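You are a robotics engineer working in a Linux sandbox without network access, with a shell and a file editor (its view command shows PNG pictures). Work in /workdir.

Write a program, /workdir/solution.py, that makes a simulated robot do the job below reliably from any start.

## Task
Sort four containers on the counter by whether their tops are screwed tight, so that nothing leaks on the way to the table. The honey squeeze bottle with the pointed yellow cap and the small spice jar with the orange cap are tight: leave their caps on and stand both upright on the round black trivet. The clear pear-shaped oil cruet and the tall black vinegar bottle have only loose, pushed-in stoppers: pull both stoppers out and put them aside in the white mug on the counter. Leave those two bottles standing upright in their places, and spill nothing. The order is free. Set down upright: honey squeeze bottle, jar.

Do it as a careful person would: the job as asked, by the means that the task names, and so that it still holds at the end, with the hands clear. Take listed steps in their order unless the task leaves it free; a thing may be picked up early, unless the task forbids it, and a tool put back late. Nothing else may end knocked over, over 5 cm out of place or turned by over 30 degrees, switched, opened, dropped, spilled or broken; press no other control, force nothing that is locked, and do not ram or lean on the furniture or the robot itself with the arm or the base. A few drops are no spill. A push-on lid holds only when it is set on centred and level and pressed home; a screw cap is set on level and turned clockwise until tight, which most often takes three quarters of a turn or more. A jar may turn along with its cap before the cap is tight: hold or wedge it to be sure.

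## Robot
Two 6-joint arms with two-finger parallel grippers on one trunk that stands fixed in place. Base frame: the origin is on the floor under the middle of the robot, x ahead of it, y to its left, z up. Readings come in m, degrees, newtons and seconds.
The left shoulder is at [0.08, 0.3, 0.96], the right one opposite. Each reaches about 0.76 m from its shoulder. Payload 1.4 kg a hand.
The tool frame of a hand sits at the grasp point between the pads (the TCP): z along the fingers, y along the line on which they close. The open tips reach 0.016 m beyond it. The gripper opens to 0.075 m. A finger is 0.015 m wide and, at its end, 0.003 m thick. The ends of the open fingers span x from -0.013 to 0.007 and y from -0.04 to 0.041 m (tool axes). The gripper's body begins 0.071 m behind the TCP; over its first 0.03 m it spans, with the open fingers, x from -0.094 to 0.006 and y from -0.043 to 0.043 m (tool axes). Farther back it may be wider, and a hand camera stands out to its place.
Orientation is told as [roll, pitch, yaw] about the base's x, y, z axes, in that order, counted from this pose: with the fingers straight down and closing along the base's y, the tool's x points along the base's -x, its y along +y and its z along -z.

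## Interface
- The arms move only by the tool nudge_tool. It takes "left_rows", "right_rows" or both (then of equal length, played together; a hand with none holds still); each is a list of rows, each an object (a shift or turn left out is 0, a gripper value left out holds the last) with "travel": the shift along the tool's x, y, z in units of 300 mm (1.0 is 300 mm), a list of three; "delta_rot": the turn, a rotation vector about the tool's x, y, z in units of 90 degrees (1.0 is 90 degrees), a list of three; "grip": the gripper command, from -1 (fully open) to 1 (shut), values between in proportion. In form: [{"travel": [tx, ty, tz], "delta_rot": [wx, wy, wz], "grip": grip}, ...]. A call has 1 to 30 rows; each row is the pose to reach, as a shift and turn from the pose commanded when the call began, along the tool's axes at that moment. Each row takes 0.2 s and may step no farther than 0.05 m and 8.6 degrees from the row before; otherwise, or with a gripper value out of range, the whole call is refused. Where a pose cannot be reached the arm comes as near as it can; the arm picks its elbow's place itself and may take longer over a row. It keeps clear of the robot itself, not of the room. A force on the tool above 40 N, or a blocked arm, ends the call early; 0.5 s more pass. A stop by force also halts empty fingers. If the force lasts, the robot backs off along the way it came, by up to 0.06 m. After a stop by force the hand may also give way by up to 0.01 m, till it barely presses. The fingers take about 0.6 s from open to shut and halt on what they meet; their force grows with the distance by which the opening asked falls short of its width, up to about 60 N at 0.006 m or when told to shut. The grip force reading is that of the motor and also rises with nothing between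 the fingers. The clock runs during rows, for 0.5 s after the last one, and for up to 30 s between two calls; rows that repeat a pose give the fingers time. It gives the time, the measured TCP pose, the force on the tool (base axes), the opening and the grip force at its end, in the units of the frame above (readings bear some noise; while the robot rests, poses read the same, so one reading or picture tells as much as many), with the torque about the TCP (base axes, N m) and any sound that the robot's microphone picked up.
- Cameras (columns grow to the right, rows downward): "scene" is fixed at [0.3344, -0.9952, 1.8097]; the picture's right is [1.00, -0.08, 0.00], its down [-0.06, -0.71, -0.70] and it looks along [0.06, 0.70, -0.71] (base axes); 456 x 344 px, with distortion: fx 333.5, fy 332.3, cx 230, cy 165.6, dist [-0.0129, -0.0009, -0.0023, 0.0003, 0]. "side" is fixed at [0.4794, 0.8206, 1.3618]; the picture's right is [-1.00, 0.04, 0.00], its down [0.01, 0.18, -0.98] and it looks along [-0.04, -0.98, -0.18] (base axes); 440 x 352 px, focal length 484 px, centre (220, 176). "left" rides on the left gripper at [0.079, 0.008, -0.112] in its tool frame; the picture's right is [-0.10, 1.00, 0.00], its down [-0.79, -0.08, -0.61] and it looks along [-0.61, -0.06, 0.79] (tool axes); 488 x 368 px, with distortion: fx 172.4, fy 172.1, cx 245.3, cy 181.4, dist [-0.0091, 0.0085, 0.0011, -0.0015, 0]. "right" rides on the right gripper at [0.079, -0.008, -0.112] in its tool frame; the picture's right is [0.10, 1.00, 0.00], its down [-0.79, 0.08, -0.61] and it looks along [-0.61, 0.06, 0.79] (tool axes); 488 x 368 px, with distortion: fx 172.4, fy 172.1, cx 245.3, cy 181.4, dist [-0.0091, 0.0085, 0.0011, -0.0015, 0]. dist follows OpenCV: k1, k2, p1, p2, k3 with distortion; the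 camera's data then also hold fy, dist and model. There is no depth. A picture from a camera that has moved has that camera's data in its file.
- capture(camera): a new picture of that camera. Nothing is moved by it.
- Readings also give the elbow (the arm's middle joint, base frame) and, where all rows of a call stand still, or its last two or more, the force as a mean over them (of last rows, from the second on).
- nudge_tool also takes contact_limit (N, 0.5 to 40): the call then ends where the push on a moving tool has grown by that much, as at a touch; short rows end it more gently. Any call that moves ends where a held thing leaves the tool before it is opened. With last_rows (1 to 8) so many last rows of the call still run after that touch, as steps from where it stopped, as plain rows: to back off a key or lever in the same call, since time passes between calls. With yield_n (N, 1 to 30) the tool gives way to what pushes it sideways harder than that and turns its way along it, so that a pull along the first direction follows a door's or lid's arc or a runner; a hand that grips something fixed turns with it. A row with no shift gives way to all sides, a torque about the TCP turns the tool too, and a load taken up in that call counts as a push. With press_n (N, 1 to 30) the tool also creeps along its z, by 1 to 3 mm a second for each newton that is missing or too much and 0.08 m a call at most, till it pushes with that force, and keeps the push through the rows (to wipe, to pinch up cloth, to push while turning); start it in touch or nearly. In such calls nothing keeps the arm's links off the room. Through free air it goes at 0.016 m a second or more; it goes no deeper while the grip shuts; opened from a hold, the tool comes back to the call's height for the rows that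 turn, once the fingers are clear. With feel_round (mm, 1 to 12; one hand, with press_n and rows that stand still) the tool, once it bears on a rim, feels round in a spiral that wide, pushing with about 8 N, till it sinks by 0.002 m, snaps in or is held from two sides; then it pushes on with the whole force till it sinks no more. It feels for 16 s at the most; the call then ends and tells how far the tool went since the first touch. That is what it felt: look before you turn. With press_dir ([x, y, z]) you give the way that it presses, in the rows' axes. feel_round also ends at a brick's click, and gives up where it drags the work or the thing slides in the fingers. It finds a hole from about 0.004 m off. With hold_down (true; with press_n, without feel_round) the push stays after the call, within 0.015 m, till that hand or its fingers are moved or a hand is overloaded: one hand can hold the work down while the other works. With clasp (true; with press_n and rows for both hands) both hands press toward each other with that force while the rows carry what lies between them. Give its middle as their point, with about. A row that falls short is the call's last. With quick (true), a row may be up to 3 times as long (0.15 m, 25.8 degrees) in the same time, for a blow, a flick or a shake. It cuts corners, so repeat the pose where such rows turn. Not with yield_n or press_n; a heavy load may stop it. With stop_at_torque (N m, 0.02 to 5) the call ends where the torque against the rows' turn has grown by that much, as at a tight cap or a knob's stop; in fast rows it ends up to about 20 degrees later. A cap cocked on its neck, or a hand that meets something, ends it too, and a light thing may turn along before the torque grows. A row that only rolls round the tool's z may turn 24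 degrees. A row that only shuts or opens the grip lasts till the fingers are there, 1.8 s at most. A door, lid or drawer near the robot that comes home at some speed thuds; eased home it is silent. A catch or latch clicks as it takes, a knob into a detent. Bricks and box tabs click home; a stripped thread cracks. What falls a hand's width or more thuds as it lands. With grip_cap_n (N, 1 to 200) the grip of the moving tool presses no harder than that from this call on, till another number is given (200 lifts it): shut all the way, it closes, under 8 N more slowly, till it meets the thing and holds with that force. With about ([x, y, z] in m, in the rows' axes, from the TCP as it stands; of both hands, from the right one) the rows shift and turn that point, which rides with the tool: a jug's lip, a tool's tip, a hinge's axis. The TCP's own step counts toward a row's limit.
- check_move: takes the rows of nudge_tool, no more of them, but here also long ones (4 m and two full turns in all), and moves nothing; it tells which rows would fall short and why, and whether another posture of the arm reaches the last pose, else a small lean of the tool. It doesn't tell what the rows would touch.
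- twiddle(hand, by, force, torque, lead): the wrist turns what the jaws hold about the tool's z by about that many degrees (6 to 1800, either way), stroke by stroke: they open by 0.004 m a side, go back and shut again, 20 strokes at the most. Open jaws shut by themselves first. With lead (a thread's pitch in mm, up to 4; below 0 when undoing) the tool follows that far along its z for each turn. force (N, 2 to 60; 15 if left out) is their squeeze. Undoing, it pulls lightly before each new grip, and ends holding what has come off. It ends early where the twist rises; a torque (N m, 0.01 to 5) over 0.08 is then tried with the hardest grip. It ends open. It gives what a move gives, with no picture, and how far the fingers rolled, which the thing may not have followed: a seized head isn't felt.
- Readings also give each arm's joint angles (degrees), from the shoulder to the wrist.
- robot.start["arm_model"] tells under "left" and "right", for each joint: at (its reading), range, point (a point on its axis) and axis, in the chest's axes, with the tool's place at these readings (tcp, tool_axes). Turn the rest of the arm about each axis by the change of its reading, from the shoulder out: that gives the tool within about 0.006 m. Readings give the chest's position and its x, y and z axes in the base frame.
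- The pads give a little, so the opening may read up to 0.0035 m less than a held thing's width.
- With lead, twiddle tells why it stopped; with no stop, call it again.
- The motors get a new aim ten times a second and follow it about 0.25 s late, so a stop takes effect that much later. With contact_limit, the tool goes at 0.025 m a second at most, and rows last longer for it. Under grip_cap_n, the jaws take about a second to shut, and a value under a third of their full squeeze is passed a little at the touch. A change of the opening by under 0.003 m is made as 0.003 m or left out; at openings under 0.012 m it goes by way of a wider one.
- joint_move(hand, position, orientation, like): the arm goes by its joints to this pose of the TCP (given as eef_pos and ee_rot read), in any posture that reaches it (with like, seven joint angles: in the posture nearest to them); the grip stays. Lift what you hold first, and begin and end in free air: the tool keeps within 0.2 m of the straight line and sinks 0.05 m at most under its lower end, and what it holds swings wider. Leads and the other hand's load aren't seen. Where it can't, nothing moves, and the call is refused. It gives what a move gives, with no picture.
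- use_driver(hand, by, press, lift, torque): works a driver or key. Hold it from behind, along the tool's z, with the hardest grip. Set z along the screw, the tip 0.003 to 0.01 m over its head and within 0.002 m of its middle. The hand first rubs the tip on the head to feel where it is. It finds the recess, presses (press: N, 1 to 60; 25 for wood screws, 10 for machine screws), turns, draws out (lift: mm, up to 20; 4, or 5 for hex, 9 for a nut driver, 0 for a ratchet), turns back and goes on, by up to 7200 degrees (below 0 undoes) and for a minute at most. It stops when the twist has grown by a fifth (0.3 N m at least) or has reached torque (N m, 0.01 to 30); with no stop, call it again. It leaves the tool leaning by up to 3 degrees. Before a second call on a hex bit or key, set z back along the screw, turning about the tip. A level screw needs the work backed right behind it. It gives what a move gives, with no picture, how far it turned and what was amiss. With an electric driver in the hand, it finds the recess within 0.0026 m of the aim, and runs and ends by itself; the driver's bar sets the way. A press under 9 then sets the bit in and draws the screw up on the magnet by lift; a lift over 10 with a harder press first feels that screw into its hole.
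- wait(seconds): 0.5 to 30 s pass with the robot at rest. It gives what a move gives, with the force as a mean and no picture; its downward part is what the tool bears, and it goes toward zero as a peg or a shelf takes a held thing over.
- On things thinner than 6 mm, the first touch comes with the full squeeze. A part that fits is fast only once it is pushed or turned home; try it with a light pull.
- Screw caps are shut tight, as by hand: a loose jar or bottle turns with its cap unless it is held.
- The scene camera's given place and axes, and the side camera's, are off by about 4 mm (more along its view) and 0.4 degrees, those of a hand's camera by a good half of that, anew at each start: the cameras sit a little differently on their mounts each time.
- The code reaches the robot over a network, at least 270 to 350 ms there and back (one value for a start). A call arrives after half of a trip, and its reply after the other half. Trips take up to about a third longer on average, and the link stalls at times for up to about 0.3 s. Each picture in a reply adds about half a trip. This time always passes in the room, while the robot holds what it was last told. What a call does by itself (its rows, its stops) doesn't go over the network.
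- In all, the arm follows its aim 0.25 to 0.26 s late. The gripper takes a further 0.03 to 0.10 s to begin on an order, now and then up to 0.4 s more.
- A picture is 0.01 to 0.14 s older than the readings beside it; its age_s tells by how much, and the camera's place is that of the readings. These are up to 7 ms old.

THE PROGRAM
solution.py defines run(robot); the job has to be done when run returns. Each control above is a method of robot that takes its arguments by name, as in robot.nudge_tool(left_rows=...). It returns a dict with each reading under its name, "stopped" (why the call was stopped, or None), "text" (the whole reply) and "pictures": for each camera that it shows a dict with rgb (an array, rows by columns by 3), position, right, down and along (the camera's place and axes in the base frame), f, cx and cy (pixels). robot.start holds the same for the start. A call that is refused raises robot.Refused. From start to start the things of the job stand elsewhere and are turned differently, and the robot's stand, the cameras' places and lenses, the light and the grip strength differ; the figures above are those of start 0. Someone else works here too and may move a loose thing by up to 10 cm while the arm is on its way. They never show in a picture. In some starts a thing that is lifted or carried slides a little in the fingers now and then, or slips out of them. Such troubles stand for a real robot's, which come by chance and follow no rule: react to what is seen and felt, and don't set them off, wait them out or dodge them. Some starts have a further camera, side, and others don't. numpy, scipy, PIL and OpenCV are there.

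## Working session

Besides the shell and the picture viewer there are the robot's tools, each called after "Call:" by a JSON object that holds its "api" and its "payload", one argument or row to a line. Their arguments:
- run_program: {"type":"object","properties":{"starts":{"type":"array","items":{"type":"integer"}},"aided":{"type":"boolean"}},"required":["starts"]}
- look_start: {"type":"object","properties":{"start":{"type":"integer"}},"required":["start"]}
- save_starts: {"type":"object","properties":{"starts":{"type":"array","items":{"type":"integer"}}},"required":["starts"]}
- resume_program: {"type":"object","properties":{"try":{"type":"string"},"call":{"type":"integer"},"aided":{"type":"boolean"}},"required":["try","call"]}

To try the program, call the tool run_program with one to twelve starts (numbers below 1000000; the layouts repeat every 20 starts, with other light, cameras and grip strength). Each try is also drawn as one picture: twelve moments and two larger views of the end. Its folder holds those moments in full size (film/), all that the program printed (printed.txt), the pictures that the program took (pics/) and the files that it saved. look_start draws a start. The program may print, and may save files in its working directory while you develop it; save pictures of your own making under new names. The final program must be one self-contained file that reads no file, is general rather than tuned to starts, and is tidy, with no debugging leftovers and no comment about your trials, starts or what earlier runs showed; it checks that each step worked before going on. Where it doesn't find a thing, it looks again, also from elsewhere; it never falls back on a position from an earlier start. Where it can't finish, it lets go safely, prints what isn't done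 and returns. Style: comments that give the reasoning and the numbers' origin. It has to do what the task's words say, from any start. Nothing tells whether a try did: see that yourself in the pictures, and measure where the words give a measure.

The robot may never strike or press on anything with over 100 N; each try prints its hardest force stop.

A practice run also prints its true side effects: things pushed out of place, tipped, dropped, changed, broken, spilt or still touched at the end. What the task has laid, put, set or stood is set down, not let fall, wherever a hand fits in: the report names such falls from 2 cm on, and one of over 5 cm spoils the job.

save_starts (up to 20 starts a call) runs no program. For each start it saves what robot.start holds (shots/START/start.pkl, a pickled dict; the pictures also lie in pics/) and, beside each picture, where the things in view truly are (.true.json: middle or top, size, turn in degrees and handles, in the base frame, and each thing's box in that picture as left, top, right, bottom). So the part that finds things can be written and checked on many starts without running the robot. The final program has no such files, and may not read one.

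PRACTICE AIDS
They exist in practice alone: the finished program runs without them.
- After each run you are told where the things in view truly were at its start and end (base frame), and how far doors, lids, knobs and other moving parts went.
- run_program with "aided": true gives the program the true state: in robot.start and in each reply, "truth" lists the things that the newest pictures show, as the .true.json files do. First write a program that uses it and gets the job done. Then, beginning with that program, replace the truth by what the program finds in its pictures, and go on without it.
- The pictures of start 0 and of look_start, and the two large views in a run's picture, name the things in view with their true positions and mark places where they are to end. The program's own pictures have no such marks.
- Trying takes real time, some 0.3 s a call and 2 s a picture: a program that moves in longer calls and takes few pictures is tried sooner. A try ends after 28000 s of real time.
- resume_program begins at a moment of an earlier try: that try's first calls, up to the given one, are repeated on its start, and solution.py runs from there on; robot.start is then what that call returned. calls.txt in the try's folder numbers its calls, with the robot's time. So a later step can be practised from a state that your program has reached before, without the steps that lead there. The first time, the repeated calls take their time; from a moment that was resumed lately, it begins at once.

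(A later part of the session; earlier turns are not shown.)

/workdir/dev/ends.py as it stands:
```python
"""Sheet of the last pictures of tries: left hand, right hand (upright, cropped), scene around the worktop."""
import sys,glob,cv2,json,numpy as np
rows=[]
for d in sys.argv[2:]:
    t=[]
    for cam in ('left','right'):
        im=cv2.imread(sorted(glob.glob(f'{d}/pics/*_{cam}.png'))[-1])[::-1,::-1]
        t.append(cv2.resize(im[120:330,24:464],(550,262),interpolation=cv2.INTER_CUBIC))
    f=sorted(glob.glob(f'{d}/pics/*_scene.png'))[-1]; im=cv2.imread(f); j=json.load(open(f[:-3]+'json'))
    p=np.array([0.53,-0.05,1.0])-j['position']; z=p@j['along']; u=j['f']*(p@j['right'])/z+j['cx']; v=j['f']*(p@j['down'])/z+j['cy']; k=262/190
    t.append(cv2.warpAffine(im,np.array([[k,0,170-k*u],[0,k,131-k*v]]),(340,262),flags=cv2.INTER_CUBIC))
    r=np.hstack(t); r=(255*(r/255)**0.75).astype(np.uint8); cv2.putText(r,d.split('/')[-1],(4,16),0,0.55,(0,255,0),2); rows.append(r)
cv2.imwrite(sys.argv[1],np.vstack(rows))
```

View /workdir/pics/e3.png

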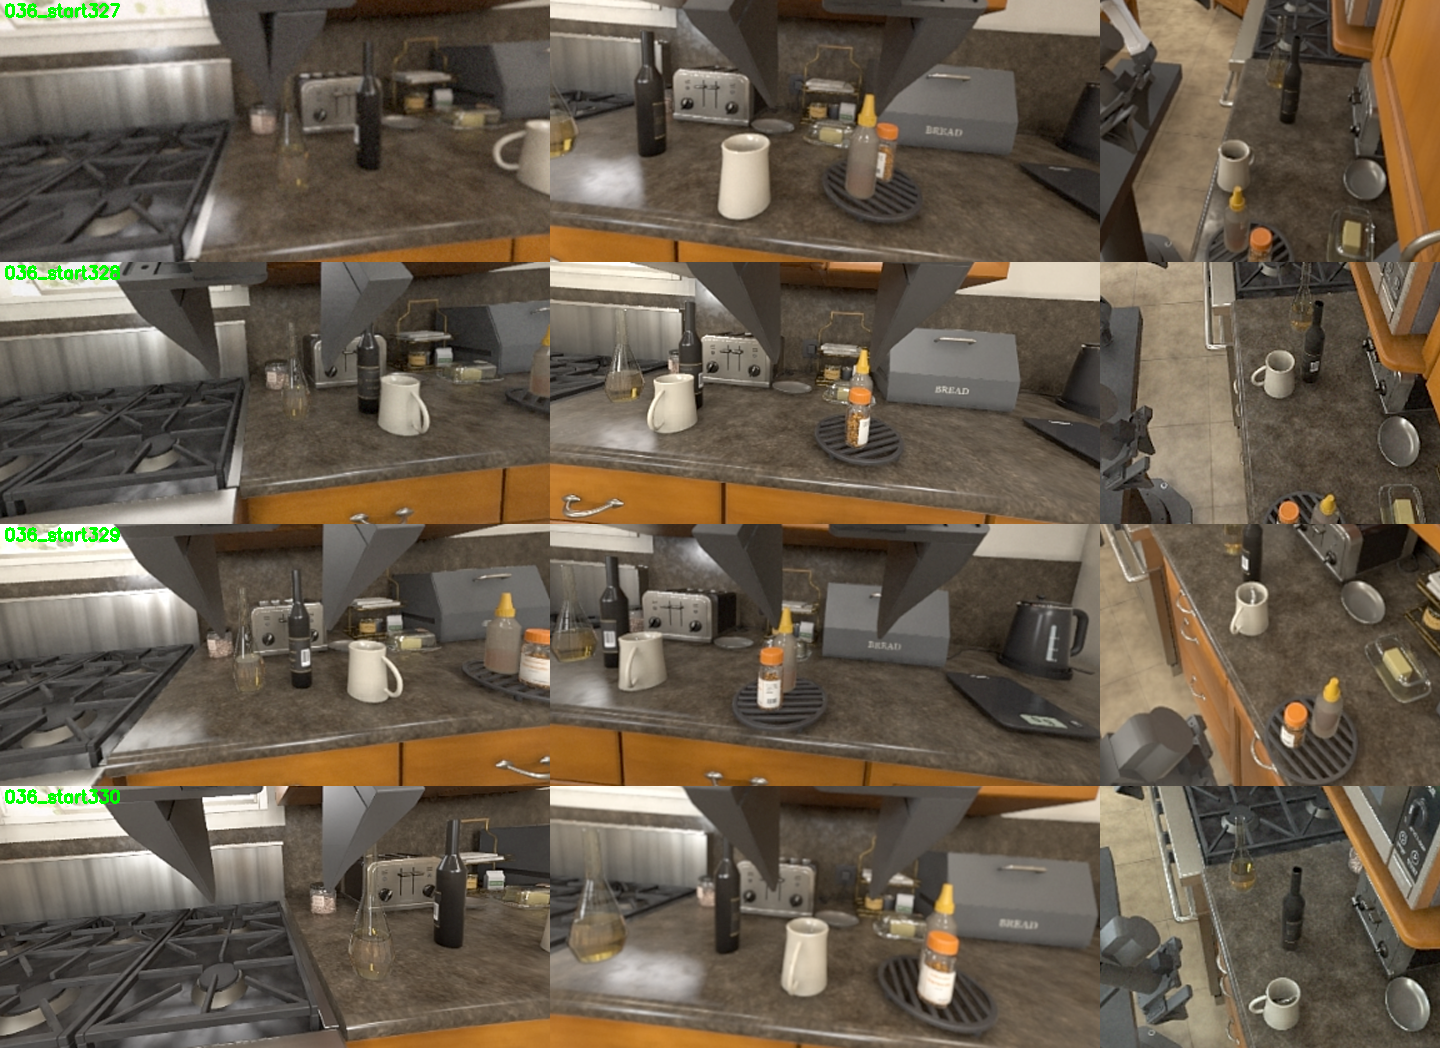

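View /workdir/pics/e4.png

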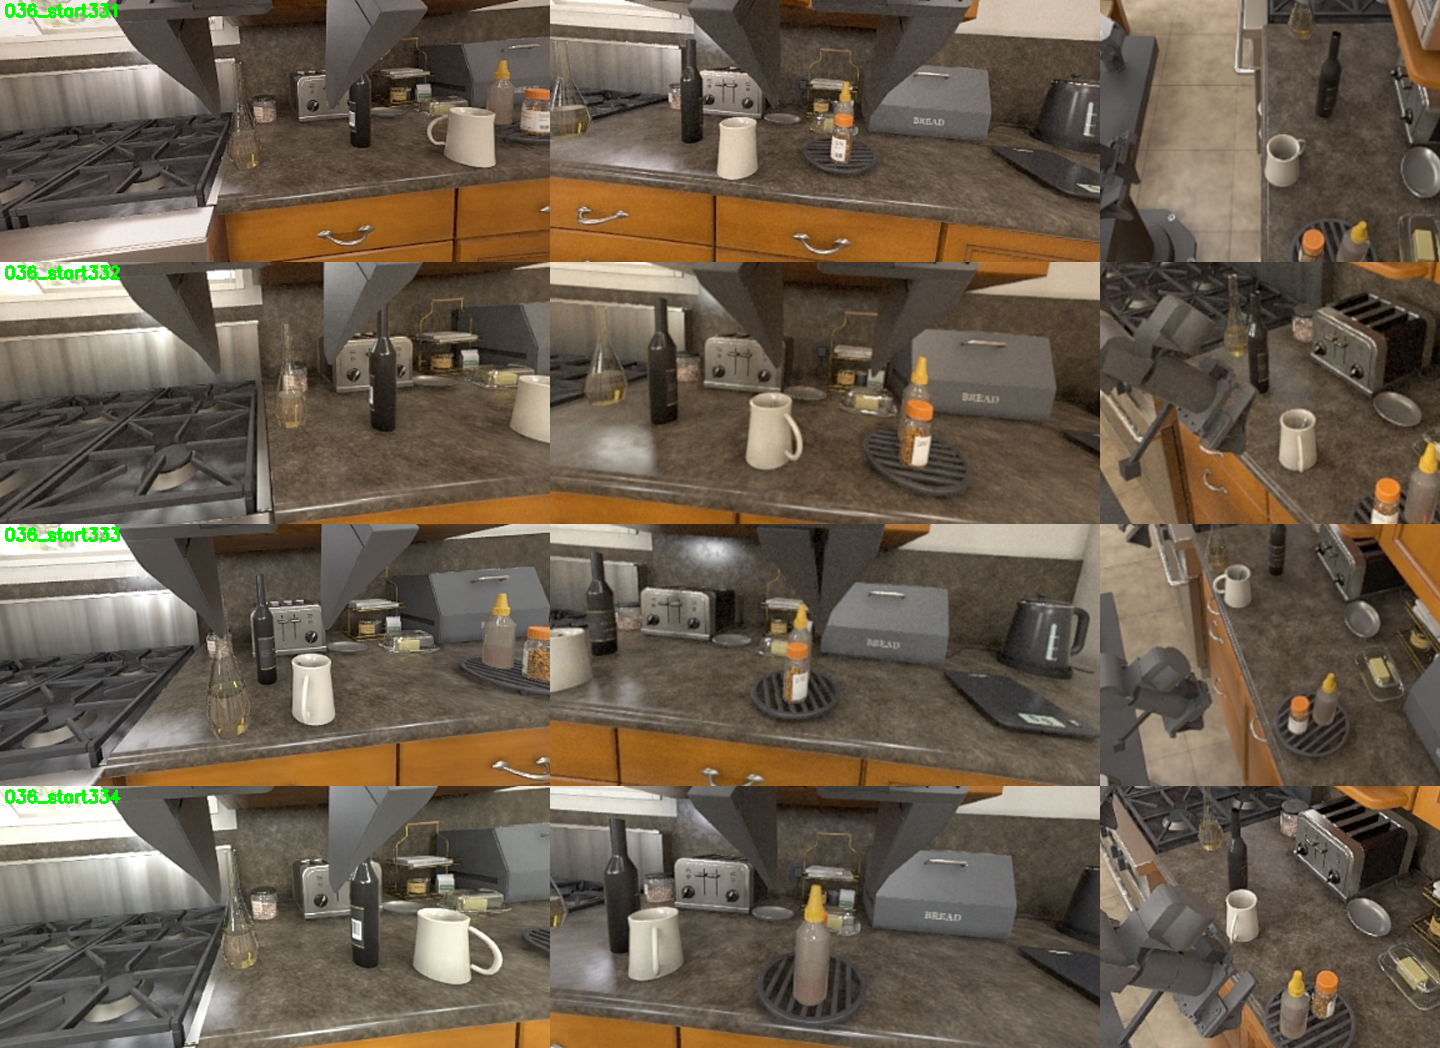

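Call:
{"api": "run_program", "payload": {
  "starts": [335,336,337,338,357,353,366,349]
}}

```text
start 335: the program ran to its end; ended at 377 s after 188 calls; force stops 0; side effects: none; picture: runs/037_start335/film.png
truly, at the start (base frame, m): honey bottle middle [0.602, -0.14, 0.997], turned 31.0 degrees; trivet top [0.586, -0.403, 0.948], turned -74.0 degrees; turmeric jar middle [0.69, -0.12, 0.98], turned -164.0 degrees; olive oil cruet middle [0.62, 0.138, 1.047], turned 110.0 degrees; olive oil cruet stopper middle [0.62, 0.138, 1.184], turned 110.0 degrees; white mug middle [0.51, -0.015, 0.981], turned 134.0 degrees; balsamic vinegar bottle middle [0.641, 0.023, 1.062], turned 84.0 degrees; balsamic vinegar bottle stopper middle [0.641, 0.023, 1.21], turned 84.0 degrees; trivet middle [0.586, -0.403, 0.939], turned -74.0 degrees; rear right burner knob middle [0.408, 0.574, 0.774], turned to 0.0 degrees (shut 0.0, open 180.0); far right drawer middle [0.668, -0.354, 0.806], slid to 0.0 (shut 0.0, open 0.38); honey bottle cap middle [0.602, -0.14, 1.075], turned 31.0 degrees; front right burner knob middle [0.408, 0.661, 0.774], turned to 0.0 degrees (shut 0.0, open 180.0); right top drawer middle [0.668, 0.114, 0.806], slid to 0.0 (shut 0.0, open 0.38); turmeric jar cap middle [0.69, -0.12, 1.024], turned -164.0 degrees
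truly, at the end (base frame, m): honey bottle middle [0.617, -0.406, 1.015], turned 3.0 degrees; trivet top [0.586, -0.403, 0.948], turned -74.0 degrees; turmeric jar middle [0.546, -0.39, 0.998], turned -176.0 degrees; olive oil cruet middle [0.62, 0.138, 1.047], turned 110.0 degrees; white mug middle [0.51, -0.015, 0.981], turned 134.0 degrees; balsamic vinegar bottle middle [0.641, 0.023, 1.062], turned 84.0 degrees; turmeric jar cap middle [0.546, -0.39, 1.042], turned -176.0 degrees; honey bottle cap middle [0.617, -0.406, 1.093], turned 3.0 degrees; trivet middle [0.586, -0.403, 0.939], turned -74.0 degrees
truly, parts that move: rear right burner knob turns from 0 (shut) to 180 (open) degrees: 0 at the start, 0 to 0 on the way, 0 at the end; far right drawer slides from 0 (shut) to 380 (open) mm: 0 at the start, 0 to 0 on the way, 0 at the end; front right burner knob turns from 0 (shut) to 180 (open) degrees: 0 at the start, 0 to 0 on the way, 0 at the end; right top drawer slides from 0 (shut) to 380 (open) mm: 0 at the start, 0 to 0 on the way, 0 at the end; left browning dial turns from -125 (shut) to 125 (open) degrees: 25 at the start, 25 to 25 on the way, 25 at the end; right browning dial turns from -125 (shut) to 125 (open) degrees: 25 at the start, 25 to 25 on the way, 25 at the end; left toaster lever slides from 0 (shut) to 56 (open) mm: -0 at the start, -0 to -0 on the way, -0 at the end; right toaster lever slides from 0 (shut) to 56 (open) mm: -0 at the start, -0 to -0 on the way, -0 at the end
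Done.

start 336: the program ran to its end; ended at 395 s after 204 calls; force stops 0; side effects: none; picture: runs/037_start336/film.png
truly, at the start (base frame, m): honey bottle middle [0.646, -0.168, 0.997], turned -74.0 degrees; trivet top [0.561, -0.4, 0.948], turned -164.0 degrees; turmeric jar middle [0.598, -0.057, 0.98], turned -179.0 degrees; olive oil cruet middle [0.591, 0.313, 1.047], turned 61.0 degrees; olive oil cruet stopper middle [0.591, 0.313, 1.184], turned 61.0 degrees; white mug middle [0.53, -0.168, 0.981], turned -64.0 degrees; balsamic vinegar bottle middle [0.522, 0.072, 1.062], turned 54.0 degrees; balsamic vinegar bottle stopper middle [0.522, 0.072, 1.21], turned 54.0 degrees; trivet middle [0.561, -0.4, 0.939], turned -164.0 degrees; rear right burner knob middle [0.408, 0.574, 0.774], turned to 0.0 degrees (shut 0.0, open 180.0); far right drawer middle [0.668, -0.354, 0.806], slid to 0.0 (shut 0.0, open 0.38); front right burner knob middle [0.408, 0.661, 0.774], turned to 0.0 degrees (shut 0.0, open 180.0); turmeric jar cap middle [0.598, -0.057, 1.024], turned -179.0 degrees; honey bottle cap middle [0.646, -0.168, 1.075], turned -74.0 degrees; right top drawer middle [0.668, 0.114, 0.806], slid to 0.0 (shut 0.0, open 0.38)
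truly, at the end (base frame, m): honey bottle middle [0.591, -0.407, 1.015], turned -127.0 degrees; trivet top [0.561, -0.4, 0.948], turned -164.0 degrees; turmeric jar middle [0.519, -0.395, 0.998], turned 175.0 degrees; olive oil cruet middle [0.589, 0.312, 1.047], turned 61.0 degrees; white mug middle [0.53, -0.168, 0.981], turned -64.0 degrees; balsamic vinegar bottle middle [0.523, 0.072, 1.063], turned 54.0 degrees; turmeric jar cap middle [0.519, -0.395, 1.042], turned 175.0 degrees; honey bottle cap middle [0.591, -0.407, 1.093], turned -127.0 degrees; trivet middle [0.561, -0.4, 0.939], turned -164.0 degrees
truly, parts that move: rear right burner knob turns from 0 (shut) to 180 (open) degrees: 0 at the start, 0 to 0 on the way, 0 at the end; far right drawer slides from 0 (shut) to 380 (open) mm: 0 at the start, 0 to 0 on the way, 0 at the end; front right burner knob turns from 0 (shut) to 180 (open) degrees: 0 at the start, 0 to 0 on the way, 0 at the end; right top drawer slides from 0 (shut) to 380 (open) mm: 0 at the start, 0 to 0 on the way, 0 at the end; left browning dial turns from -125 (shut) to 125 (open) degrees: 25 at the start, 25 to 25 on the way, 25 at the end; right browning dial turns from -125 (shut) to 125 (open) degrees: 25 at the start, 25 to 25 on the way, 25 at the end; left toaster lever slides from 0 (shut) to 56 (open) mm: -0 at the start, -0 to -0 on the way, -0 at the end; right toaster lever slides from 0 (shut) to 56 (open) mm: -0 at the start, -0 to -0 on the way, -0 at the end
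Done.

start 337: the program ran to its end; ended at 596 s after 262 calls; force stops 0; side effects: none; picture: runs/037_start337/film.png
truly, at the start (base frame, m): honey bottle middle [0.738, -0.075, 0.997], turned -155.0 degrees; trivet top [0.664, -0.3, 0.948], turned 96.0 degrees; turmeric jar middle [0.757, 0.02, 0.98], turned 70.0 degrees; olive oil cruet middle [0.636, 0.28, 1.047], turned 145.0 degrees; olive oil cruet stopper middle [0.636, 0.28, 1.184], turned 145.0 degrees; white mug middle [0.605, -0.119, 0.981], turned -19.0 degrees; balsamic vinegar bottle middle [0.583, 0.16, 1.062], turned 121.0 degrees; balsamic vinegar bottle stopper middle [0.583, 0.16, 1.21], turned 121.0 degrees; trivet middle [0.664, -0.3, 0.939], turned 96.0 degrees; far right drawer middle [0.718, -0.303, 0.806], slid to 0.0 (shut 0.0, open 0.38); rear right burner knob middle [0.458, 0.624, 0.774], turned to 0.0 degrees (shut 0.0, open 180.0); right top drawer middle [0.718, 0.164, 0.806], slid to 0.0 (shut 0.0, open 0.38); front right burner knob middle [0.458, 0.711, 0.774], turned to 0.0 degrees (shut 0.0, open 180.0); glass butter dish middle [0.835, -0.31, 0.936], turned -96.0 degrees; butter middle [0.835, -0.307, 0.95], turned -96.0 degrees; butter dish cover middle [0.835, -0.31, 0.961], turned -96.0 degrees
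truly, at the end (base frame, m): honey bottle middle [0.677, -0.329, 1.015], turned -147.0 degrees; trivet top [0.664, -0.3, 0.948], turned 96.0 degrees; turmeric jar middle [0.627, -0.275, 0.998], turned -2.0 degrees; olive oil cruet middle [0.636, 0.281, 1.047], turned 145.0 degrees; olive oil cruet stopper middle [0.615, -0.121, 1.0], turned 83.0 degrees; white mug middle [0.605, -0.119, 0.981], turned -19.0 degrees; balsamic vinegar bottle middle [0.584, 0.16, 1.062], turned 121.0 degrees; turmeric jar cap middle [0.627, -0.275, 1.042], turned -2.0 degrees; honey bottle cap middle [0.677, -0.329, 1.093], turned -147.0 degrees; trivet middle [0.664, -0.3, 0.939], turned 96.0 degrees
truly, parts that move: far right drawer slides from 0 (shut) to 380 (open) mm: 0 at the start, 0 to 0 on the way, 0 at the end; rear right burner knob turns from 0 (shut) to 180 (open) degrees: 0 at the start, 0 to 0 on the way, 0 at the end; right top drawer slides from 0 (shut) to 380 (open) mm: 0 at the start, 0 to 0 on the way, 0 at the end; front right burner knob turns from 0 (shut) to 180 (open) degrees: 0 at the start, 0 to 0 on the way, 0 at the end; left browning dial turns from -125 (shut) to 125 (open) degrees: 25 at the start, 25 to 25 on the way, 25 at the end; right browning dial turns from -125 (shut) to 125 (open) degrees: 25 at the start, 25 to 25 on the way, 25 at the end; left toaster lever slides from 0 (shut) to 56 (open) mm: -0 at the start, -0 to -0 on the way, -0 at the end; right toaster lever slides from 0 (shut) to 56 (open) mm: -0 at the start, -0 to -0 on the way, -0 at the end
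Done.

start 338: the program ran to its end; ended at 442 s after 206 calls; force stops 0; side effects: none; picture: runs/037_start338/film.png
truly, at the start (base frame, m): honey bottle middle [0.649, 0.009, 0.997], turned 18.0 degrees; trivet top [0.561, -0.291, 0.948], turned 95.0 degrees; turmeric jar middle [0.616, 0.131, 0.98], turned 118.0 degrees; olive oil cruet middle [0.575, 0.374, 1.047], turned 33.0 degrees; olive oil cruet stopper middle [0.575, 0.374, 1.184], turned 33.0 degrees; white mug middle [0.504, 0.054, 0.981], turned 42.0 degrees; balsamic vinegar bottle middle [0.586, 0.205, 1.062], turned -108.0 degrees; balsamic vinegar bottle stopper middle [0.586, 0.205, 1.21], turned -108.0 degrees; trivet middle [0.561, -0.291, 0.939], turned 95.0 degrees; right top drawer middle [0.668, 0.314, 0.806], slid to 0.0 (shut 0.0, open 0.38); turmeric jar cap middle [0.616, 0.131, 1.024], turned 118.0 degrees; far right drawer middle [0.668, -0.153, 0.806], slid to 0.0 (shut 0.0, open 0.38)
truly, at the end (base frame, m): honey bottle middle [0.592, -0.289, 1.015], turned -15.0 degrees; trivet top [0.561, -0.291, 0.948], turned 95.0 degrees; turmeric jar middle [0.522, -0.294, 0.998], turned 59.0 degrees; olive oil cruet middle [0.571, 0.374, 1.047], turned 33.0 degrees; white mug middle [0.504, 0.054, 0.981], turned 42.0 degrees; balsamic vinegar bottle middle [0.585, 0.204, 1.063], turned -108.0 degrees; turmeric jar cap middle [0.522, -0.294, 1.042], turned 59.0 degrees; honey bottle cap middle [0.592, -0.289, 1.093], turned -15.0 degrees; trivet middle [0.561, -0.291, 0.939], turned 95.0 degrees
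truly, parts that move: right top drawer slides from 0 (shut) to 380 (open) mm: 0 at the start, 0 to 0 on the way, 0 at the end; far right drawer slides from 0 (shut) to 380 (open) mm: 0 at the start, 0 to 0 on the way, 0 at the end; right browning dial turns from -125 (shut) to 125 (open) degrees: 25 at the start, 25 to 25 on the way, 25 at the end; left browning dial turns from -125 (shut) to 125 (open) degrees: 25 at the start, 25 to 25 on the way, 25 at the end; right toaster lever slides from 0 (shut) to 56 (open) mm: -0 at the start, -0 to -0 on the way, -0 at the end; microwave door button turns from 0 (shut) to 12 (open) degrees: -0 at the start, -0 to -0 on the way, -0 at the end; left toaster cancel button slides from 0 (shut) to 2 (open) mm: -0 at the start, -0 to -0 on the way, -0 at the end; left toaster lever slides from 0 (shut) to 56 (open) mm: -0 at the start, -0 to -0 on the way, -0 at the end
Done.

start 357: the program ran to its end; ended at 618 s after 288 calls; force stops 0; side effects: none; picture: runs/037_start357/film.png
truly, at the start (base frame, m): honey bottle middle [0.738, -0.075, 0.997], turned -155.0 degrees; trivet top [0.664, -0.3, 0.948], turned 96.0 degrees; turmeric jar middle [0.757, 0.02, 0.98], turned 70.0 degrees; olive oil cruet middle [0.636, 0.28, 1.047], turned 145.0 degrees; olive oil cruet stopper middle [0.636, 0.28, 1.184], turned 145.0 degrees; white mug middle [0.605, -0.119, 0.981], turned -19.0 degrees; balsamic vinegar bottle middle [0.583, 0.16, 1.062], turned 121.0 degrees; balsamic vinegar bottle stopper middle [0.583, 0.16, 1.21], turned 121.0 degrees; trivet middle [0.664, -0.3, 0.939], turned 96.0 degrees; far right drawer middle [0.718, -0.303, 0.806], slid to 0.0 (shut 0.0, open 0.38); rear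 right burner knob middle [0.458, 0.624, 0.774], turned to 0.0 degrees (shut 0.0, open 180.0); right top drawer middle [0.718, 0.164, 0.806], slid to 0.0 (shut 0.0, open 0.38); glass butter dish middle [0.835, -0.31, 0.936], turned -96.0 degrees; butter middle [0.835, -0.307, 0.95], turned -96.0 degrees; butter dish cover middle [0.835, -0.31, 0.961], turned -96.0 degrees; honey bottle cap middle [0.738, -0.075, 1.075], turned -155.0 degrees
truly, at the end (base frame, m): honey bottle middle [0.654, -0.264, 1.015], turned -141.0 degrees; trivet top [0.664, -0.3, 0.948], turned 96.0 degrees; turmeric jar middle [0.646, -0.331, 0.998], turned 100.0 degrees; olive oil cruet middle [0.634, 0.278, 1.047], turned 144.0 degrees; white mug middle [0.605, -0.119, 0.981], turned -19.0 degrees; balsamic vinegar bottle middle [0.584, 0.161, 1.062], turned 121.0 degrees; honey bottle cap middle [0.654, -0.264, 1.093], turned -141.0 degrees; turmeric jar cap middle [0.646, -0.331, 1.042], turned 100.0 degrees; trivet middle [0.664, -0.3, 0.939], turned 96.0 degrees
truly, parts that move: far right drawer slides from 0 (shut) to 380 (open) mm: 0 at the start, 0 to 0 on the way, 0 at the end; rear right burner knob turns from 0 (shut) to 180 (open) degrees: 0 at the start, 0 to 0 on the way, 0 at the end; right top drawer slides from 0 (shut) to 380 (open) mm: 0 at the start, 0 to 0 on the way, 0 at the end; left browning dial turns from -125 (shut) to 125 (open) degrees: 25 at the start, 25 to 25 on the way, 25 at the end; right browning dial turns from -125 (shut) to 125 (open) degrees: 25 at the start, 25 to 25 on the way, 25 at the end; left toaster lever slides from 0 (shut) to 56 (open) mm: -0 at the start, -0 to -0 on the way, -0 at the end; right toaster lever slides from 0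 (shut) to 56 (open) mm: -0 at the start, -0 to -0 on the way, -0 at the end; microwave door button turns from 0 (shut) to 12 (open) degrees: -0 at the start, -0 to -0 on the way, -0 at the end
Trouble with the oil cruet: stopped in row 3 (left hand): the held thing left the tool; the commanded pose is now the measured one.
Done.

start 353: the program ran to its end; ended at 588 s after 281 calls; force stops 0; side effects: none; picture: runs/037_start353/film.png
truly, at the start (base frame, m): honey bottle middle [0.613, 0.087, 0.997], turned -9.0 degrees; trivet top [0.566, -0.245, 0.948], turned 23.0 degrees; turmeric jar middle [0.649, 0.22, 0.98], turned 69.0 degrees; olive oil cruet middle [0.5, 0.369, 1.047], turned -89.0 degrees; olive oil cruet stopper middle [0.5, 0.369, 1.184], turned -89.0 degrees; white mug middle [0.504, 0.225, 0.981], turned -25.0 degrees; balsamic vinegar bottle middle [0.667, 0.298, 1.062], turned -179.0 degrees; balsamic vinegar bottle stopper middle [0.667, 0.298, 1.21], turned -179.0 degrees; trivet middle [0.566, -0.245, 0.939], turned 23.0 degrees; right top drawer middle [0.668, 0.314, 0.806], slid to 0.0 (shut 0.0, open 0.38); turmeric jar cap middle [0.649, 0.22, 1.024], turned 69.0 degrees; far right drawer middle [0.668, -0.153, 0.806], slid to 0.0 (shut 0.0, open 0.38); honey bottle cap middle [0.613, 0.087, 1.075], turned -9.0 degrees
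truly, at the end (base frame, m): honey bottle middle [0.599, -0.241, 1.015], turned -38.0 degrees; trivet top [0.566, -0.245, 0.948], turned 23.0 degrees; turmeric jar middle [0.529, -0.249, 0.998], turned -17.0 degrees; olive oil cruet middle [0.496, 0.368, 1.047], turned -89.0 degrees; white mug middle [0.504, 0.225, 0.981], turned -25.0 degrees; balsamic vinegar bottle middle [0.667, 0.301, 1.063], turned -180.0 degrees; turmeric jar cap middle [0.529, -0.249, 1.042], turned -17.0 degrees; honey bottle cap middle [0.599, -0.241, 1.093], turned -38.0 degrees; trivet middle [0.566, -0.245, 0.939], turned 23.0 degrees
truly, parts that move: right top drawer slides from 0 (shut) to 380 (open) mm: 0 at the start, 0 to 0 on the way, 0 at the end; far right drawer slides from 0 (shut) to 380 (open) mm: 0 at the start, 0 to 0 on the way, 0 at the end; left browning dial turns from -125 (shut) to 125 (open) degrees: 25 at the start, 25 to 25 on the way, 25 at the end; right browning dial turns from -125 (shut) to 125 (open) degrees: 25 at the start, 25 to 25 on the way, 25 at the end; left toaster lever slides from 0 (shut) to 56 (open) mm: -0 at the start, -0 to -0 on the way, -0 at the end; right toaster lever slides from 0 (shut) to 56 (open) mm: -0 at the start, -0 to -0 on the way, -0 at the end; right toaster cancel button slides from 0 (shut) to 2 (open) mm: -0 at the start, -0 to -0 on the way, -0 at the end; microwave door button turns from 0 (shut) to 12 (open) degrees: -0 at the start, -0 to -0 on the way, -0 at the end
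Done.

start 366: the program ran to its end; ended at 356 s after 183 calls; force stops 0; side effects: none; picture: runs/037_start366/film.png
truly, at the start (base frame, m): honey bottle middle [0.636, -0.261, 0.997], turned -6.0 degrees; trivet top [0.504, -0.444, 0.948], turned 14.0 degrees; turmeric jar middle [0.66, -0.15, 0.98], turned -54.0 degrees; olive oil cruet middle [0.486, 0.115, 1.047], turned 53.0 degrees; olive oil cruet stopper middle [0.486, 0.115, 1.184], turned 53.0 degrees; white mug middle [0.506, -0.172, 0.981], turned -84.0 degrees; balsamic vinegar bottle middle [0.477, 0.007, 1.062], turned 97.0 degrees; balsamic vinegar bottle stopper middle [0.477, 0.007, 1.21], turned 97.0 degrees; trivet middle [0.504, -0.444, 0.939], turned 14.0 degrees; rear right burner knob middle [0.358, 0.524, 0.774], turned to 0.0 degrees (shut 0.0, open 180.0); far right drawer middle [0.618, -0.403, 0.806], slid to 0.0 (shut 0.0, open 0.38); right top drawer middle [0.618, 0.064, 0.806], slid to 0.0 (shut 0.0, open 0.38); honey bottle cap middle [0.636, -0.261, 1.075], turned -6.0 degrees; front right burner knob middle [0.358, 0.611, 0.774], turned to 0.0 degrees (shut 0.0, open 180.0); turmeric jar cap middle [0.66, -0.15, 1.024], turned -54.0 degrees; glass butter dish middle [0.735, -0.41, 0.936], turned -96.0 degrees
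truly, at the end (base frame, m): honey bottle middle [0.538, -0.46, 1.015], turned -53.0 degrees; trivet top [0.504, -0.444, 0.948], turned 14.0 degrees; turmeric jar middle [0.468, -0.434, 0.998], turned -131.0 degrees; olive oil cruet middle [0.486, 0.115, 1.047], turned 52.0 degrees; white mug middle [0.506, -0.172, 0.981], turned -83.0 degrees; balsamic vinegar bottle middle [0.477, 0.007, 1.062], turned 97.0 degrees; turmeric jar cap middle [0.468, -0.434, 1.042], turned -131.0 degrees; honey bottle cap middle [0.538, -0.46, 1.093], turned -53.0 degrees; trivet middle [0.504, -0.444, 0.939], turned 14.0 degrees
truly, parts that move: rear right burner knob turns from 0 (shut) to 180 (open) degrees: 0 at the start, 0 to 0 on the way, 0 at the end; far right drawer slides from 0 (shut) to 380 (open) mm: 0 at the start, 0 to 0 on the way, 0 at the end; right top drawer slides from 0 (shut) to 380 (open) mm: 0 at the start, 0 to 0 on the way, 0 at the end; front right burner knob turns from 0 (shut) to 180 (open) degrees: 0 at the start, 0 to 0 on the way, 0 at the end; microwave door button turns from 0 (shut) to 12 (open) degrees: -0 at the start, -0 to -0 on the way, -0 at the end; left browning dial turns from -125 (shut) to 125 (open) degrees: 25 at the start, 25 to 25 on the way, 25 at the end; right browning dial turns from -125 (shut) to 125 (open) degrees: 25 at the start, 25 to 25 on the way, 25 at the end; left toaster lever slides from 0 (shut) to 56 (open) mm: -0 at the start, -0 to -0 on the way, -0 at the end
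Done.

start 349: the program ran to its end; ended at 472 s after 230 calls; force stops 0; side effects: none; picture: runs/037_start349/film.png
truly, at the start (base frame, m): honey bottle middle [0.696, 0.013, 0.997], turned -124.0 degrees; trivet top [0.536, -0.215, 0.948], turned -78.0 degrees; turmeric jar middle [0.716, 0.085, 0.98], turned -176.0 degrees; olive oil cruet middle [0.631, 0.342, 1.047], turned 44.0 degrees; olive oil cruet stopper middle [0.631, 0.342, 1.184], turned 44.0 degrees; white mug middle [0.547, 0.089, 0.981], turned 25.0 degrees; balsamic vinegar bottle middle [0.627, 0.224, 1.062], turned 24.0 degrees; balsamic vinegar bottle stopper middle [0.627, 0.224, 1.21], turned 24.0 degrees; trivet middle [0.536, -0.215, 0.939], turned -78.0 degrees; right top drawer middle [0.668, 0.314, 0.806], slid to 0.0 (shut 0.0, open 0.38); far right drawer middle [0.668, -0.153, 0.806], slid to 0.0 (shut 0.0, open 0.38)
truly, at the end (base frame, m): honey bottle middle [0.568, -0.208, 1.015], turned -154.0 degrees; trivet top [0.536, -0.215, 0.948], turned -78.0 degrees; turmeric jar middle [0.505, -0.221, 0.998], turned 145.0 degrees; olive oil cruet middle [0.63, 0.344, 1.047], turned 43.0 degrees; white mug middle [0.547, 0.089, 0.981], turned 25.0 degrees; balsamic vinegar bottle middle [0.63, 0.225, 1.063], turned 24.0 degrees; turmeric jar cap middle [0.505, -0.221, 1.042], turned 145.0 degrees; honey bottle cap middle [0.568, -0.208, 1.093], turned -154.0 degrees; trivet middle [0.536, -0.215, 0.939], turned -78.0 degrees
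truly, parts that move: right top drawer slides from 0 (shut) to 380 (open) mm: 0 at the start, 0 to 0 on the way, 0 at the end; far right drawer slides from 0 (shut) to 380 (open) mm: 0 at the start, 0 to 0 on the way, 0 at the end; left browning dial turns from -125 (shut) to 125 (open) degrees: 25 at the start, 25 to 25 on the way, 25 at the end; right browning dial turns from -125 (shut) to 125 (open) degrees: 25 at the start, 25 to 25 on the way, 25 at the end; left toaster lever slides from 0 (shut) to 56 (open) mm: -0 at the start, -0 to -0 on the way, -0 at the end; right toaster lever slides from 0 (shut) to 56 (open) mm: -0 at the start, -0 to -0 on the way, -0 at the end; left toaster cancel button slides from 0 (shut) to 2 (open) mm: -0 at the start, -0 to -0 on the way, -0 at the end; right toaster cancel button slides from 0 (shut) to 2 (open) mm: -0 at the start, -0 to -0 on the way, -0 at the end
Done.
```

```bash
cd /workdir; python dev/ends.py pics/e5.png runs/037_start{335,336,337,338}; python dev/ends.py pics/e6.png runs/037_start{357,353,366,349}; cmp solution.py runs/037_start349/solution.py && echo "final file = tried file"; grep -n -E "^(import|from) " solution.py; grep -c "print(" solution.py
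```

```text
final file = tried file
11:from collections import Counter
12:from contextlib import contextmanager, suppress
13:from dataclasses import dataclass, replace
14:from functools import lru_cache, partial
16:import cv2
17:import numpy as np
18:from scipy.ndimage import maximum_filter
19:from scipy.optimize import least_squares
20:from scipy.sparse import csr_matrix
21:from scipy.sparse.csgraph import dijkstra
22:from scipy.spatial import cKDTree
23:from scipy.spatial.transform import Rotation
4
```

View /workdir/pics/e5.png

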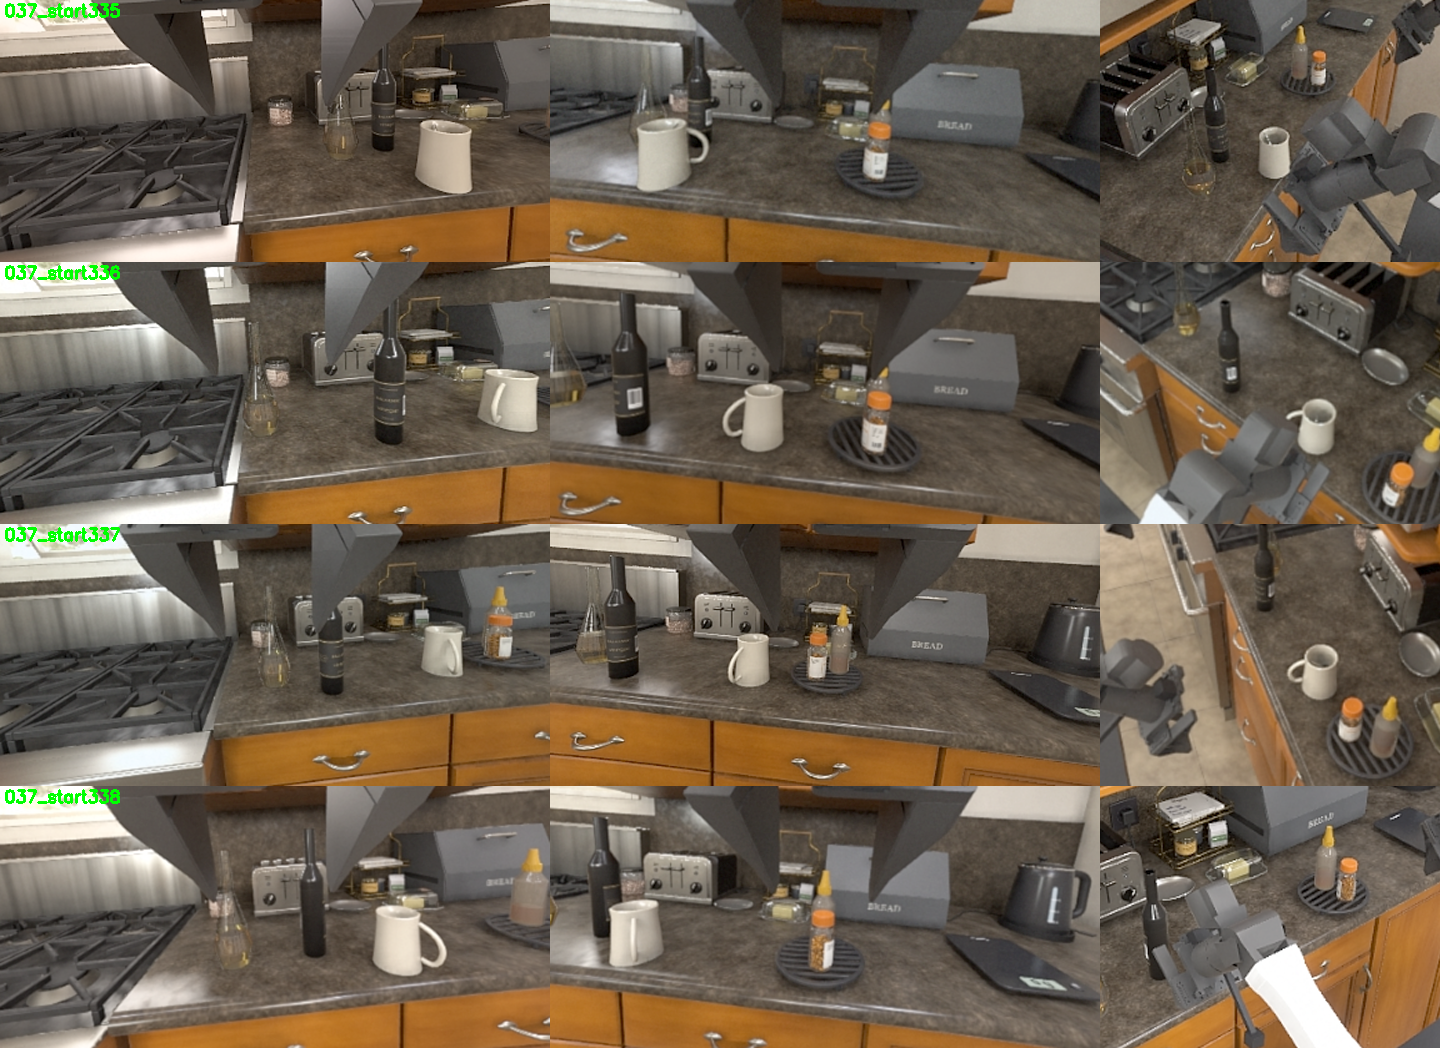

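View /workdir/pics/e6.png

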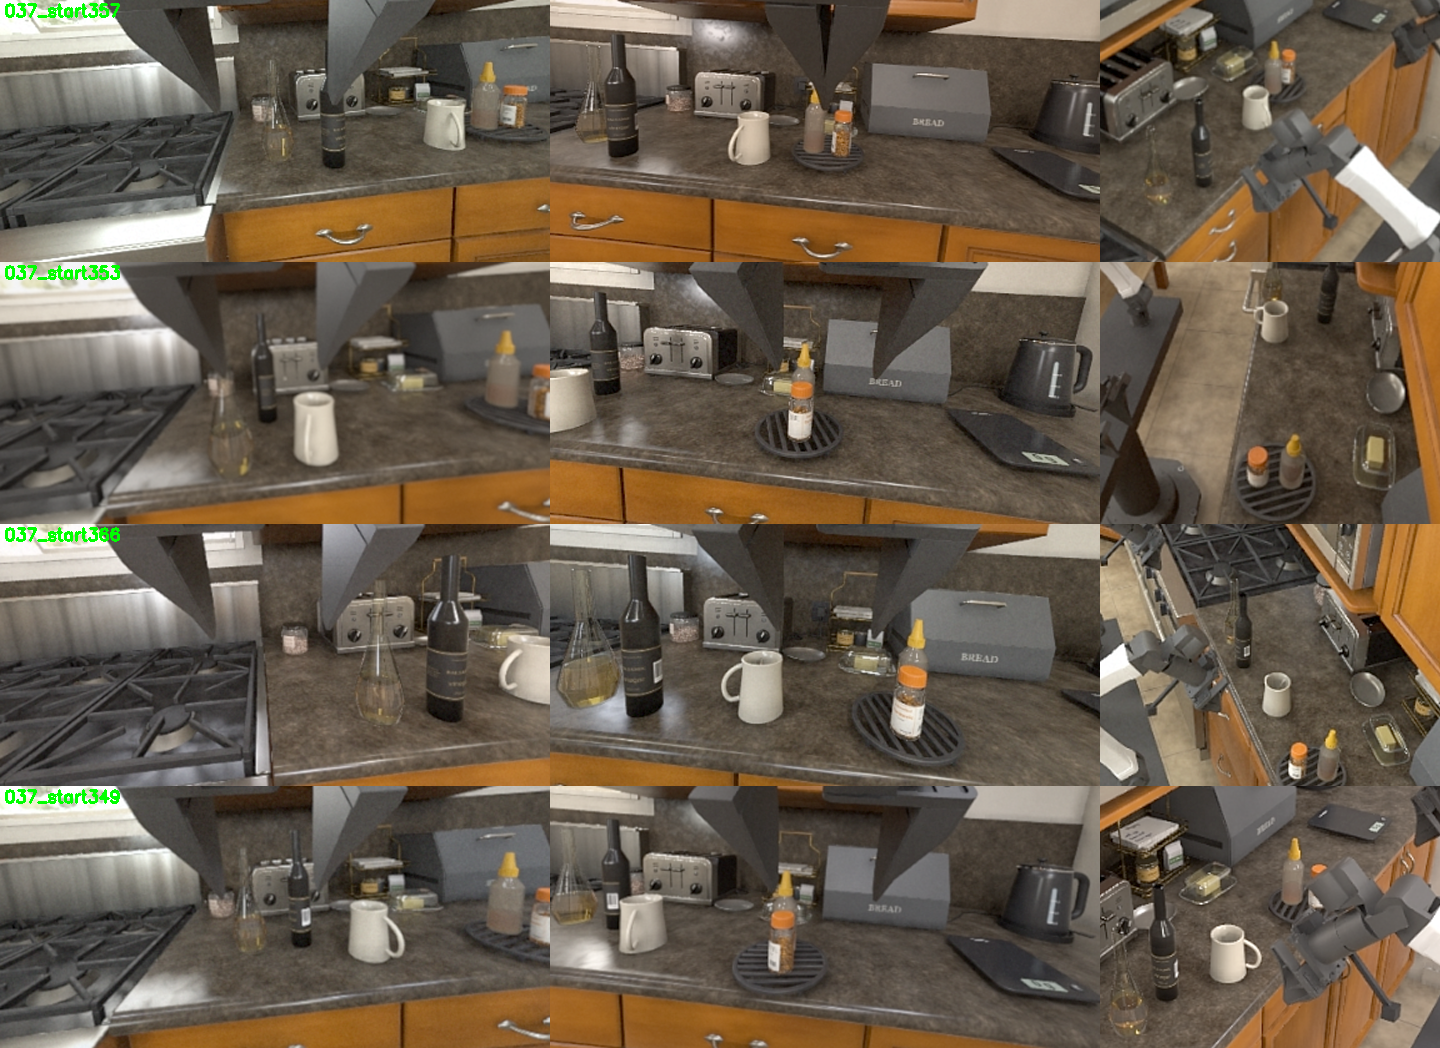

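```bash
cd /workdir && cmp solution.py dev/sol035.py && echo identical && python -m py_compile solution.py && echo compiles && wc -l solution.py && grep -nE "open\(|pickle|truth|imwrite|\.save\(|np\.load" solution.py; ls pics/e5.png pics/e6.png
```

```text
identical
compiles
2029 solution.py
pics/e5.png
pics/e6.png
```

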